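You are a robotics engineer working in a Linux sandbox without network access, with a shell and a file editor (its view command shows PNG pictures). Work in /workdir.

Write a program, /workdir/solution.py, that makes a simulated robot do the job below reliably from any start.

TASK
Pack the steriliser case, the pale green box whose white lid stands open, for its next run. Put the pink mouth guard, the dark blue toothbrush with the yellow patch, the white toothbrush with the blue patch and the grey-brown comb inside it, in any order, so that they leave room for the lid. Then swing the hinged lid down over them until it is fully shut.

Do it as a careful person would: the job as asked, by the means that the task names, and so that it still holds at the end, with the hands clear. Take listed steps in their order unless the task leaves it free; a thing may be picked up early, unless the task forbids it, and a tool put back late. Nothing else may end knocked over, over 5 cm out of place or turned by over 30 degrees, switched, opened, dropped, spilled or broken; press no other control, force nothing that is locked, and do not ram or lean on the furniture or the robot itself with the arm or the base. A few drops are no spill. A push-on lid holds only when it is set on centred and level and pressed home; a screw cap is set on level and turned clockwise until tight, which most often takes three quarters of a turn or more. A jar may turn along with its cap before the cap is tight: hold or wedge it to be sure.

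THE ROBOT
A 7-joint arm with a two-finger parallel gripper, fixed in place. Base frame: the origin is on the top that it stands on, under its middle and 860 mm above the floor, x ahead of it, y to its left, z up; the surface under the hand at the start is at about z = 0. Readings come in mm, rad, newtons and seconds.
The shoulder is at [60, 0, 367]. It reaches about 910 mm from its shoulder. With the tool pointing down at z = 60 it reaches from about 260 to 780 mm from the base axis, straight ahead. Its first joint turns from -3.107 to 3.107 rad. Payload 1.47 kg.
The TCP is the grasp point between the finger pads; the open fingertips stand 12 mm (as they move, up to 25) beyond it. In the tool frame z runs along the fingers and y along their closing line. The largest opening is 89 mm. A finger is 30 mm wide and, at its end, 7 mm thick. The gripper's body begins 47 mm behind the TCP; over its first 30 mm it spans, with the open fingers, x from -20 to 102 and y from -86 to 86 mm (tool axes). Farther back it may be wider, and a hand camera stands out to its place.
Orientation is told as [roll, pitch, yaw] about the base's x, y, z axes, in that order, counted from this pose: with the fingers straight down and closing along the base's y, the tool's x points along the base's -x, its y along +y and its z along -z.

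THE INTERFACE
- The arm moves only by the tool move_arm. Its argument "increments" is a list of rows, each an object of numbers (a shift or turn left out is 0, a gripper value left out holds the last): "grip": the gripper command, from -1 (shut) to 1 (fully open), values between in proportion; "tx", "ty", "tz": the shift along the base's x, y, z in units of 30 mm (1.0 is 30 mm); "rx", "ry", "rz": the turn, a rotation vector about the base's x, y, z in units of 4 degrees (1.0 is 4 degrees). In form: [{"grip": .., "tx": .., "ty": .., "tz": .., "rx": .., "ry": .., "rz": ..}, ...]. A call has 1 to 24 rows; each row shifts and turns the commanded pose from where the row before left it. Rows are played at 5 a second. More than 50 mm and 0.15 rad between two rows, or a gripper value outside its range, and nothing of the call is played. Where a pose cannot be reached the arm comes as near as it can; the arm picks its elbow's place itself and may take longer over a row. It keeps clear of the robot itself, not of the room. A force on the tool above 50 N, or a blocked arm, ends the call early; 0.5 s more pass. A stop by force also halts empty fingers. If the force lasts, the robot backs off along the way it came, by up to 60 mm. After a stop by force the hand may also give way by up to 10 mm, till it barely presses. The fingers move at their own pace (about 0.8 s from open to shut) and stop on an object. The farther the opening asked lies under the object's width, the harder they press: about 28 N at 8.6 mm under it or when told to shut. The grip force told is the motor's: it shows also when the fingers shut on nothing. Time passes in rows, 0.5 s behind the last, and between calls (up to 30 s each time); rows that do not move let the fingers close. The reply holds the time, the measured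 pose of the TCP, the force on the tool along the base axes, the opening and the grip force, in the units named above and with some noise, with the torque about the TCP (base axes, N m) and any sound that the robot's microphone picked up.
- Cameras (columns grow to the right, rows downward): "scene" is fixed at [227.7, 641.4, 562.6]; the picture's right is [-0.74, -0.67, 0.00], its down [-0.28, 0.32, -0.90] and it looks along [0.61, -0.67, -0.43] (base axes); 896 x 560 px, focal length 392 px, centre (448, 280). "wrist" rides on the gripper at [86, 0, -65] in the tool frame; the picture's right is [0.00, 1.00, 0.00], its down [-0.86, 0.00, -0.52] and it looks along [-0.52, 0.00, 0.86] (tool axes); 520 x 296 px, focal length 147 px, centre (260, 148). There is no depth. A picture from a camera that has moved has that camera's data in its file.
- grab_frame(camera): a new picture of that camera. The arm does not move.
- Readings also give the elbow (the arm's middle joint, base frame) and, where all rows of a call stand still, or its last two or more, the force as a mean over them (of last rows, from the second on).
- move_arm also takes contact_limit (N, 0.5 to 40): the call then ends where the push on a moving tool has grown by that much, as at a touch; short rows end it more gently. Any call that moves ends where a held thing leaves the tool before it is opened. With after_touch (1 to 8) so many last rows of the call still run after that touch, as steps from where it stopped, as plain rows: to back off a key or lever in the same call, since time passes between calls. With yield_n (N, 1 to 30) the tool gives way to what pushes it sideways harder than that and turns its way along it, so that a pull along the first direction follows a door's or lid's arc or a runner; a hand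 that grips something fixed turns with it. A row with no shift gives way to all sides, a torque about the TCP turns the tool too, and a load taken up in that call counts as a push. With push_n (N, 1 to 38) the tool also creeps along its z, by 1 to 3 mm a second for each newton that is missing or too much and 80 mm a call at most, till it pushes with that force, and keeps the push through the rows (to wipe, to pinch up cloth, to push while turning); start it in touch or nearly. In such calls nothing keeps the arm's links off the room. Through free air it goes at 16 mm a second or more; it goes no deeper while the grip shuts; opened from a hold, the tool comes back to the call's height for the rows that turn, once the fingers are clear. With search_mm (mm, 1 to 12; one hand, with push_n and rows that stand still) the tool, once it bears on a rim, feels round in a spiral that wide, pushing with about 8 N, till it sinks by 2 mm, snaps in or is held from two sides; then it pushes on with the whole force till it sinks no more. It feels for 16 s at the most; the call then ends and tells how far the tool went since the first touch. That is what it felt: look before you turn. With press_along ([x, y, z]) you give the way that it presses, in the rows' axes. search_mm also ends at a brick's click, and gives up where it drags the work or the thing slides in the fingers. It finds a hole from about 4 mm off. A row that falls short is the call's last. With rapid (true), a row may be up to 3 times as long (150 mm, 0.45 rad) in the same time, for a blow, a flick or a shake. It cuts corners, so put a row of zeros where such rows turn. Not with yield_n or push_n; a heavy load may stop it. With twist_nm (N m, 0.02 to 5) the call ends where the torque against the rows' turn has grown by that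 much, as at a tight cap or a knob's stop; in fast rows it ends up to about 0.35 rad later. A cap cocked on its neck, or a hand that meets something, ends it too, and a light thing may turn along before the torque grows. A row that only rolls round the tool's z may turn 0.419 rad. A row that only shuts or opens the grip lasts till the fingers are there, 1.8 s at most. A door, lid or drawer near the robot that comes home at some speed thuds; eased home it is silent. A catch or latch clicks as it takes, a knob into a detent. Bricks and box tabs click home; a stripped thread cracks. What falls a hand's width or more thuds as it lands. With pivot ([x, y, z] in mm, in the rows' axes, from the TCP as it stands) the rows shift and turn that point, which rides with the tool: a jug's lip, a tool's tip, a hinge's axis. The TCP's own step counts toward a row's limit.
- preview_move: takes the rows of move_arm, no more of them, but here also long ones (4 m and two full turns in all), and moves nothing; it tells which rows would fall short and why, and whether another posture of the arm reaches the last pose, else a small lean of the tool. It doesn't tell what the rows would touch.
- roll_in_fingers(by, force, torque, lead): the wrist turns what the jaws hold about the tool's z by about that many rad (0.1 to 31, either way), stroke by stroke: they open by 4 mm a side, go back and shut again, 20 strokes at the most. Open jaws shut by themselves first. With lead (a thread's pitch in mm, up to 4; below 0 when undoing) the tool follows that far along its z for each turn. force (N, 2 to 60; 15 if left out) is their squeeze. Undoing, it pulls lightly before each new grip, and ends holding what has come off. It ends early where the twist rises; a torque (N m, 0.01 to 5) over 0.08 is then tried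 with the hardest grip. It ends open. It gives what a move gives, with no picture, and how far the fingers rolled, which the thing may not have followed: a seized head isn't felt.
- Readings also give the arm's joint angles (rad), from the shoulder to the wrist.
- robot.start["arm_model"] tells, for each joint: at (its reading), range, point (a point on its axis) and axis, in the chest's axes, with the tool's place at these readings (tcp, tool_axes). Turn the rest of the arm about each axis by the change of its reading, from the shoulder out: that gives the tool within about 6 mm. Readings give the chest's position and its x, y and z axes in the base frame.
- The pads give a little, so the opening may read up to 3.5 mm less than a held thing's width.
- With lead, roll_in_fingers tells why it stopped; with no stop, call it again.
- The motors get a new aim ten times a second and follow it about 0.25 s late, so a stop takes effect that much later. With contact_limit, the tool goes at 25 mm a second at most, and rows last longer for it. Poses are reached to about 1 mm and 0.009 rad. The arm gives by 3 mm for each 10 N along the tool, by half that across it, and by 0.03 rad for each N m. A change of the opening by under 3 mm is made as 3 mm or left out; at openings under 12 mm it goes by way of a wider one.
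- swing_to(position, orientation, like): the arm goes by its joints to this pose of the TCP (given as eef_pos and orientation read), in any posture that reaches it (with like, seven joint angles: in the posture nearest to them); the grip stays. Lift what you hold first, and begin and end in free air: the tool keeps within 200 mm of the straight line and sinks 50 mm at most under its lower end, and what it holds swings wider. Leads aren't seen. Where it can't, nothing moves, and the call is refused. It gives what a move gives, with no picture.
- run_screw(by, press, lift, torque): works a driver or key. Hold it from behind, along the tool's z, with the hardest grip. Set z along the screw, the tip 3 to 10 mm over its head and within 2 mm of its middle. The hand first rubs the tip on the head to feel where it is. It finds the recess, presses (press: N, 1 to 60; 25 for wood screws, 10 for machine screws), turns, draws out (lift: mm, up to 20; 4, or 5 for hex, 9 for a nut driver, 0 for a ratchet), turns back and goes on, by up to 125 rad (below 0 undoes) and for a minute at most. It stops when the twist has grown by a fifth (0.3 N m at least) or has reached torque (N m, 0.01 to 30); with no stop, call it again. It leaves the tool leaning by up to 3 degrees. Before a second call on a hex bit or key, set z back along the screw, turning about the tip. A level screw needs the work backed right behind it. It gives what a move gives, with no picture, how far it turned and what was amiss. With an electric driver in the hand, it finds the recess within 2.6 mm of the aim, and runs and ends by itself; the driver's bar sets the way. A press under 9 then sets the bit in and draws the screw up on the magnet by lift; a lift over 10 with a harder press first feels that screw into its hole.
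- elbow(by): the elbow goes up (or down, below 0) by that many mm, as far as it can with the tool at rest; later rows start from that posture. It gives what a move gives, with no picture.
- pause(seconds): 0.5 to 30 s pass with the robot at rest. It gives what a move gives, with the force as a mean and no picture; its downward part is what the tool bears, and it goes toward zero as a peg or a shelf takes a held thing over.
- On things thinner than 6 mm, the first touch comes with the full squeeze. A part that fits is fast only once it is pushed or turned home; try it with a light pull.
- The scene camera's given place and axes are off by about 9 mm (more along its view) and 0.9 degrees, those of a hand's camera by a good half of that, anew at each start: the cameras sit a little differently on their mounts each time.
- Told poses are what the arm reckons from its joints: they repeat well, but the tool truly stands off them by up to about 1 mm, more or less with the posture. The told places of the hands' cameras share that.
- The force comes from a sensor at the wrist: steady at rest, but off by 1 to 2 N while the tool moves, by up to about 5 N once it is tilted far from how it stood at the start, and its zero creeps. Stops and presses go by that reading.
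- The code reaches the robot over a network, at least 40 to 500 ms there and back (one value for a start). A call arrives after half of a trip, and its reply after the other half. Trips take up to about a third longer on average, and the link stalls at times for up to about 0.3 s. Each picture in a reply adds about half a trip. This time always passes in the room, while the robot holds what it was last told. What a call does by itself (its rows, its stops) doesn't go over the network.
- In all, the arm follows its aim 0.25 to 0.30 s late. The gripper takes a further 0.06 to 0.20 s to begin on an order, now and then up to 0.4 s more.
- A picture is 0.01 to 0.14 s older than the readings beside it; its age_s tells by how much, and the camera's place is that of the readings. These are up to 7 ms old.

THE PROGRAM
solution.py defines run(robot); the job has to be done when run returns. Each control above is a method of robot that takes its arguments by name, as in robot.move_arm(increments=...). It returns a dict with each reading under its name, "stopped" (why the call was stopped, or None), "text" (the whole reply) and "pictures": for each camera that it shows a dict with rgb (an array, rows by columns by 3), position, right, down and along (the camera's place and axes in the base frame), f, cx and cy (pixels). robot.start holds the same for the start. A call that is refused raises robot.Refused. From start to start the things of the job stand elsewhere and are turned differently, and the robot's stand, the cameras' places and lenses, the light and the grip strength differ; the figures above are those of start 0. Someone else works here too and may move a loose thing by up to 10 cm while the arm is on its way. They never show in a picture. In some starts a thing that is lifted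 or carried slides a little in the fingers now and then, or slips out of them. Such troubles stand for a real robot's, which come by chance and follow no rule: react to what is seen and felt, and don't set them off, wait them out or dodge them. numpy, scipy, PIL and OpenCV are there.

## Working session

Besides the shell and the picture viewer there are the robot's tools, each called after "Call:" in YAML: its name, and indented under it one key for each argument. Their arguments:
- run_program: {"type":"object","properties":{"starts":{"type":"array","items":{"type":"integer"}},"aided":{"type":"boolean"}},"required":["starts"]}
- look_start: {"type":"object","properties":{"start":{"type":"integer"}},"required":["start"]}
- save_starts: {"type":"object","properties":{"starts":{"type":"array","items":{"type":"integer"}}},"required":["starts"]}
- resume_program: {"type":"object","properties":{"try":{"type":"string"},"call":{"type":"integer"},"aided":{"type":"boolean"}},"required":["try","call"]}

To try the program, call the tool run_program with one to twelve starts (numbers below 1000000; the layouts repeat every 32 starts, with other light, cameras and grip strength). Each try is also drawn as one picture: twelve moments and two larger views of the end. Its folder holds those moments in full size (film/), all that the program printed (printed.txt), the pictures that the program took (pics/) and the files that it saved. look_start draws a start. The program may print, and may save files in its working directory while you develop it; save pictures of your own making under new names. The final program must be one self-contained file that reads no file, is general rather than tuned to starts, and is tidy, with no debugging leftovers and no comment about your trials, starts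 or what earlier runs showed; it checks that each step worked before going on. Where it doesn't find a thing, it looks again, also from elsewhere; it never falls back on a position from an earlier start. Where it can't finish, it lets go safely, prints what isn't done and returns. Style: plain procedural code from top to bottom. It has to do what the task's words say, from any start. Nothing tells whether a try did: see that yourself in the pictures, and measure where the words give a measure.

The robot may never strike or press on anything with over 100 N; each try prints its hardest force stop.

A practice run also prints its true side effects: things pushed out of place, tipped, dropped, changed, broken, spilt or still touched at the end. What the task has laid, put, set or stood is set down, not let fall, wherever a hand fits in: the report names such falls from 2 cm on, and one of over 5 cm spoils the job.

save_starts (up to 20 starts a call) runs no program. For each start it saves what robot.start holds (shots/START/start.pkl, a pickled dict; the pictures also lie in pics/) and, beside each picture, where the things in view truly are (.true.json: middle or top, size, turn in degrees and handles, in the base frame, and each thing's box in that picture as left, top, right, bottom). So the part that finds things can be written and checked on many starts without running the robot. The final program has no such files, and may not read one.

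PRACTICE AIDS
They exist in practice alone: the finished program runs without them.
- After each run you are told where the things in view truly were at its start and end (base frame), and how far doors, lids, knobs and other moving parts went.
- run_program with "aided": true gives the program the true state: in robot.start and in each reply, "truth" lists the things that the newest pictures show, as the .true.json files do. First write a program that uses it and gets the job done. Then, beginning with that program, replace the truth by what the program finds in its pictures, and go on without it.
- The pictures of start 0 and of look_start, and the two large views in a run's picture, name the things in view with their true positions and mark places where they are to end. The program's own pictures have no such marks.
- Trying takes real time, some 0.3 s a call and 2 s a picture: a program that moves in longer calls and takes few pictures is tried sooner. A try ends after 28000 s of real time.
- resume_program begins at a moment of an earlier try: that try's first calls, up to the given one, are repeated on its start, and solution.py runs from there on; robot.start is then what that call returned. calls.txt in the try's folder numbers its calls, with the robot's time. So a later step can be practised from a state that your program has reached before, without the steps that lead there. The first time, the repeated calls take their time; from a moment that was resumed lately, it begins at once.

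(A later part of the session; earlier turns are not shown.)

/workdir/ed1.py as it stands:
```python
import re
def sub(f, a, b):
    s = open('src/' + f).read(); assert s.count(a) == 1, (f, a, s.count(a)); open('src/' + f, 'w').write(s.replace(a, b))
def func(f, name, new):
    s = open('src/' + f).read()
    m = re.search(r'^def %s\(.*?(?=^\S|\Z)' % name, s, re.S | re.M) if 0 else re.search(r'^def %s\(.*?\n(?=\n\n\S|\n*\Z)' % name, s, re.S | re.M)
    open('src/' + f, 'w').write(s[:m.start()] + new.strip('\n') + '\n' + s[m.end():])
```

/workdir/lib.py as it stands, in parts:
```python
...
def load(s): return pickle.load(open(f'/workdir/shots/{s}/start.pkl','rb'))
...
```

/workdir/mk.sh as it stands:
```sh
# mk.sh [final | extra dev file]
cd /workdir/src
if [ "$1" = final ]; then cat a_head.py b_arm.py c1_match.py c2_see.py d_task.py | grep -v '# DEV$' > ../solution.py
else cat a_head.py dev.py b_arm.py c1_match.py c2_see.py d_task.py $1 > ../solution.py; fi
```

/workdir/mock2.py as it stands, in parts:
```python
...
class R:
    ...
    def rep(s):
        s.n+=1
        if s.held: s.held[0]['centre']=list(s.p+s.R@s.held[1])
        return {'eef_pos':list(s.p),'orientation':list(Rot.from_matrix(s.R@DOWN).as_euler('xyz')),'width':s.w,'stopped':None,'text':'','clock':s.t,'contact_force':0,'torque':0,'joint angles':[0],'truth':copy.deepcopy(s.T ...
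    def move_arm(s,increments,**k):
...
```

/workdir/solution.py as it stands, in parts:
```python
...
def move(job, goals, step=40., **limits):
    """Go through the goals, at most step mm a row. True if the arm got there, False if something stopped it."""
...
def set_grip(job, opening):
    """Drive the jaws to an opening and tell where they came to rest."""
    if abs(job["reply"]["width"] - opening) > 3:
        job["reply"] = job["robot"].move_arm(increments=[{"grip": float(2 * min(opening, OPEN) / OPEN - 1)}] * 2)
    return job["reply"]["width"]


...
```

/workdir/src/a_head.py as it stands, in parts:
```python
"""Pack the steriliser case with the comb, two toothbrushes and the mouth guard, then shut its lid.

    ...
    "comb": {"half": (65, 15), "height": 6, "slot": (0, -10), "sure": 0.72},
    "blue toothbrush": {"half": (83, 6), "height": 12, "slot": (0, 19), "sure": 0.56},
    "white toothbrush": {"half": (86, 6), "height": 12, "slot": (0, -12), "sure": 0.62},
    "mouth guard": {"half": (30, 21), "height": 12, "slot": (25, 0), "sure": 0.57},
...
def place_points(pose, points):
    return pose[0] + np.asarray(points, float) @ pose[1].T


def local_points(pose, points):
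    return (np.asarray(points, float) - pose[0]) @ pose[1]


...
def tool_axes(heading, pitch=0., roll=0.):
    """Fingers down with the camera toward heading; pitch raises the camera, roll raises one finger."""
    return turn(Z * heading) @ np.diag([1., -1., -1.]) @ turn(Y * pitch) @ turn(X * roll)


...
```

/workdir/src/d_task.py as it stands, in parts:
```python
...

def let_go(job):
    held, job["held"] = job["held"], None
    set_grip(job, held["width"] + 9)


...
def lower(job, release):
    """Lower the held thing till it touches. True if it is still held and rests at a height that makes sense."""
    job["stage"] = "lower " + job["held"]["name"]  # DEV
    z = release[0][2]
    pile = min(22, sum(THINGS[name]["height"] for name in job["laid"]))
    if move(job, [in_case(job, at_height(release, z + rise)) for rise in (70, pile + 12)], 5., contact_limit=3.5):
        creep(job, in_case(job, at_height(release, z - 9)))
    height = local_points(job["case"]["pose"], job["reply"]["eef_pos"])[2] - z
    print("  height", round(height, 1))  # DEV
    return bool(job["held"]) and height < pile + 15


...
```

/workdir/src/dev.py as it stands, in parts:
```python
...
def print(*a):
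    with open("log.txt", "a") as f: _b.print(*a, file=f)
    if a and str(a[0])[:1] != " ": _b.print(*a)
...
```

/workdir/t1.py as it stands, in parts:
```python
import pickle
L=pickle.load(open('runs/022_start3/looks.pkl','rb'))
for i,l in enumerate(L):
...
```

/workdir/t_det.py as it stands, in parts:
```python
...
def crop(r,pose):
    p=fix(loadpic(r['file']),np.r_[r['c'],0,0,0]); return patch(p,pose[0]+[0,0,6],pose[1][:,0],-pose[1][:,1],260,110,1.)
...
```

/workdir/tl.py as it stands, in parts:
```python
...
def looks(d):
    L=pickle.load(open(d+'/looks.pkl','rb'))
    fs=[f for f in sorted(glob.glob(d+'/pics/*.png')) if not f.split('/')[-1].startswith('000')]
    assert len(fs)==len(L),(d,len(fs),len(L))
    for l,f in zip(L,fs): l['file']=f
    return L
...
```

View /workdir/v/m.jpg

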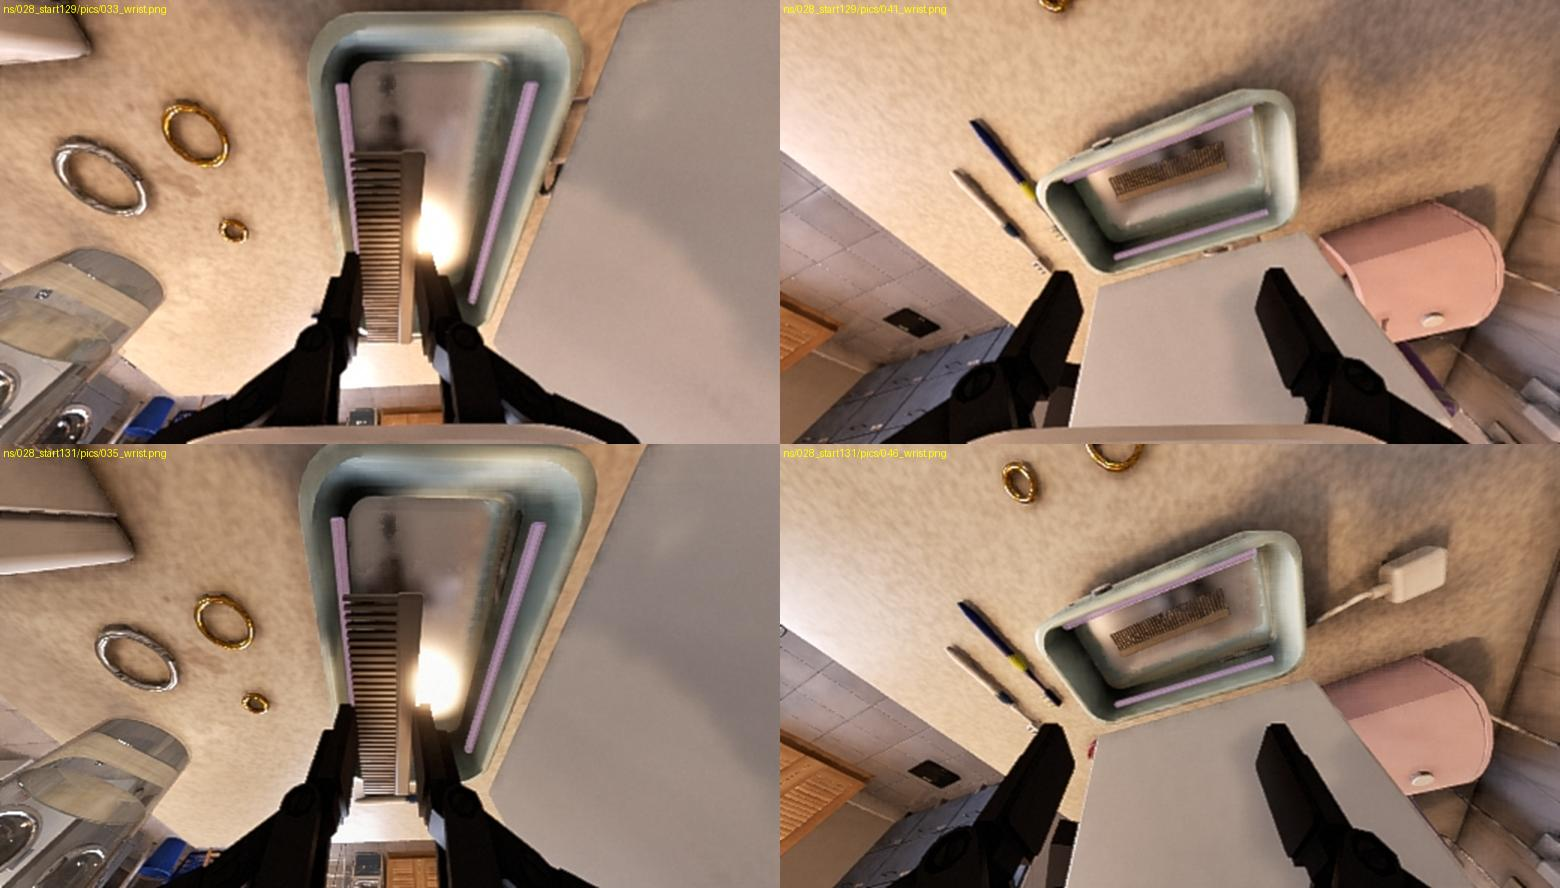

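```bash
cd /workdir && cat > t_depth.py <<'EOF'
import pickle, glob, numpy as np, re
from scipy.spatial.transform import Rotation
exec(open('src/a_head.py').read())
rows = {}
for f in sorted(glob.glob('runs/0[12][3457]_start*/looks.pkl')):
    run = f.split('/')[1]
    if run[:3] not in ('014', '023', '027'): continue
    L = pickle.load(open(f, 'rb')); slip = 'slipped' in open(f.replace('looks.pkl', 'log.txt')).read()
    for i, l in enumerate(L):
        if not (l['stage'] or '').startswith('carry') or not l['truth']: continue
        name = l['stage'][6:]
        T = {("white toothbrush" if t["size"][2] > 170 else "blue toothbrush") if t["name"] == "toothbrush" else t["name"]: t for t in l['truth']}
        if name != 'comb' or name not in T: continue
        axes = Rotation.from_euler("xyz", l["orientation"]).as_matrix() @ tool_axes(np.pi)
        c = local_points((np.array(l['eef_pos']), axes), T[name]['centre'])
        h = l['job']['held']; e = place_points(h['pose'], 3 * Z)
        print(run, 'slip' if slip else '    ', 'dt %.0f' % (l['clock'] - L[i - 1]['clock']), 'in tool', c.round(1), 'vs planned', (c - e).round(1), 'tilt', T[name]['tilt'])
EOF
./py t_depth.py
```

```text
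014_start64      dt 31 in tool [-1.  -0.2 24.2] vs planned [ 2.8 -0.2  0.1] tilt 1
014_start65      dt 26 in tool [ 0.6  0.5 22.7] vs planned [0.4 0.5 0.4] tilt 1
014_start66      dt 27 in tool [ 4.3 -0.  21.8] vs planned [ 4.3 -0.  -0.6] tilt 1
014_start70      dt 29 in tool [-1.  -0.3 22.2] vs planned [-1.  -0.3 -0.6] tilt 1
014_start76      dt 27 in tool [ 3.8 -0.1 22.7] vs planned [ 3.8 -0.1  0. ] tilt 2
014_start77      dt 31 in tool [ 0.8  0.2 22.2] vs planned [ 0.8  0.2 -0. ] tilt 1
014_start85 slip dt 30 in tool [ 0.  -0.5 22. ] vs planned [ 0.1 -0.5 -0.6] tilt 1
014_start89      dt 32 in tool [-0.2  0.1 22.8] vs planned [-0.1  0.1  0.1] tilt 0
014_start90 slip dt 23 in tool [ 0.4 -0.5 23.2] vs planned [ 0.1 -0.5  0.5] tilt 0
014_start91 slip dt 28 in tool [-16.8  -0.6  32.4] vs planned [-4.5 -0.6  5.1] tilt 174
014_start93      dt 28 in tool [ 2.8 -0.4 22. ] vs planned [ 2.8 -0.4 -0.2] tilt 1
014_start95      dt 22 in tool [ 1.9  0.3 23. ] vs planned [2.2 0.3 0.5] tilt 0
023_start11      dt 37 in tool [-0.4  0.8 21.9] vs planned [0.4 0.8 0.8] tilt 2
023_start14      dt 27 in tool [-1.2  0.2 21.9] vs planned [-1.1  0.2  0.6] tilt 0
023_start15      dt 36 in tool [-1.4  0.3 22.1] vs planned [-0.5  0.3  0.8] tilt 1
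023_start17      dt 24 in tool [-18.4  -0.2  22.3] vs planned [ 1.4 -0.2  0.9] tilt 1
023_start18      dt 34 in tool [-0.6  0.3 21.9] vs planned [-0.5  0.3  0.4] tilt 0
023_start19 slip dt 33 in tool [10.2 -0.3 36.6] vs planned [-2.5 -0.3  6.9] tilt 16
023_start20      dt 35 in tool [ 1.4  0.2 22.8] vs planned [1.2 0.2 0.6] tilt 1
023_start22      dt 33 in tool [-0.7  0.4 21.8] vs planned [-0.8  0.4  0.1] tilt 0
023_start24 slip dt 34 in tool [-17.6   0.2  22.4] vs planned [2.  0.2 0.3] tilt 179
023_start42      dt 32 in tool [ 0.9  0.  22.1] vs planned [1.  0.  0.6] tilt 1
023_start48      dt 27 in tool [ 0.4  0.8 25.1] vs planned [0.9 0.8 2.9] tilt 1
027_start13      dt 33 in tool [-2.2  0.  22. ] vs planned [-1.5  0.   0.4] tilt 1
027_start19      dt 31 in tool [ 0.6  0.1 22.4] vs planned [0.5 0.1 1.1] tilt 0
027_start22      dt 32 in tool [ 2.9  0.4 22.8] vs planned [2.8 0.4 0.9] tilt 0
027_start25      dt 38 in tool [-1.8  0.2 22. ] vs planned [-1.9  0.2  0.6] tilt 2
027_start4 slip dt 30 in tool [ 1.9 -0.  24.8] vs planned [ 1.8 -0.   3.2] tilt 0
027_start8      dt 31 in tool [-1.8 -0.2 25.5] vs planned [-2.  -0.2  3.5] tilt 0
```

```bash
cd /workdir && cat > e_low.py <<'EOF'
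from ed1 import *
func('d_task.py', 'let_go', '''
def let_go(job, held):
    job["held"] = None
    set_grip(job, held["width"] + 9)
''')
sub('d_task.py', '''        let_go(job)
    move(job, [just_above''', '''        let_go(job, job["held"])
    move(job, [just_above''')
sub('d_task.py', '''            let_go(job)
''', '''            let_go(job, held)
''')
sub('d_task.py', '"""Lower the held thing till it touches. True if it is still held and rests at a height that makes sense."""',
    '"""Lower the held thing till it touches. True if it got down to the floor or onto what is already packed."""')
sub('d_task.py', 'return bool(job["held"]) and height < pile + 15', 'return height < 15 + (pile if job["held"] else 0)')
EOF
./py e_low.py && grep -n 'let_go' src/d_task.py && sh mk.sh && timeout 500 ./py mock.py 3 2>&1 | tail -3; sh mk.sh final && ./py -m py_compile solution.py; md5sum solution.py; awk 'length>120' solution.py | wc -l; grep -c 'DEV\|"dev"\|stage\|truth\|pickle\|open(' solution.py; cp solution.py old/sol_029.py
cat > last.py <<'EOF'
import sys, glob
from PIL import Image, ImageDraw
runs = sorted(glob.glob('runs/%s_start*' % sys.argv[1]))
M = Image.new('RGB', (6 * 260, 2 * 440))
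for i, r in enumerate(runs):
    f = sorted(glob.glob(r + '/pics/*_wrist.png'))[-1]
    im = Image.open(f).convert('RGB').crop((215, 40, 305, 192)).resize((260, 440), Image.LANCZOS)
    ImageDraw.Draw(im).text((3, 3), r[-3:], fill=(255, 255, 0))
    M.paste(im, (i % 6 * 260, i // 6 * 440))
M.save('v/m.jpg', quality=92)
EOF
./py last.py 028
```

```text
239:def let_go(job, held):
253:        let_go(job, job["held"])
345:            let_go(job, held)
The case is packed and its lid is shut.
3 sim 292 cpu 19 calls 108 looks 19
  grasp mouth guard ([-3.0, -8.0], 120, 0, 0, 0, 'push', 0, 31) -5.8 twist 9
e655a648e36f605b6856c5a055ba8976  solution.py
0
0
```

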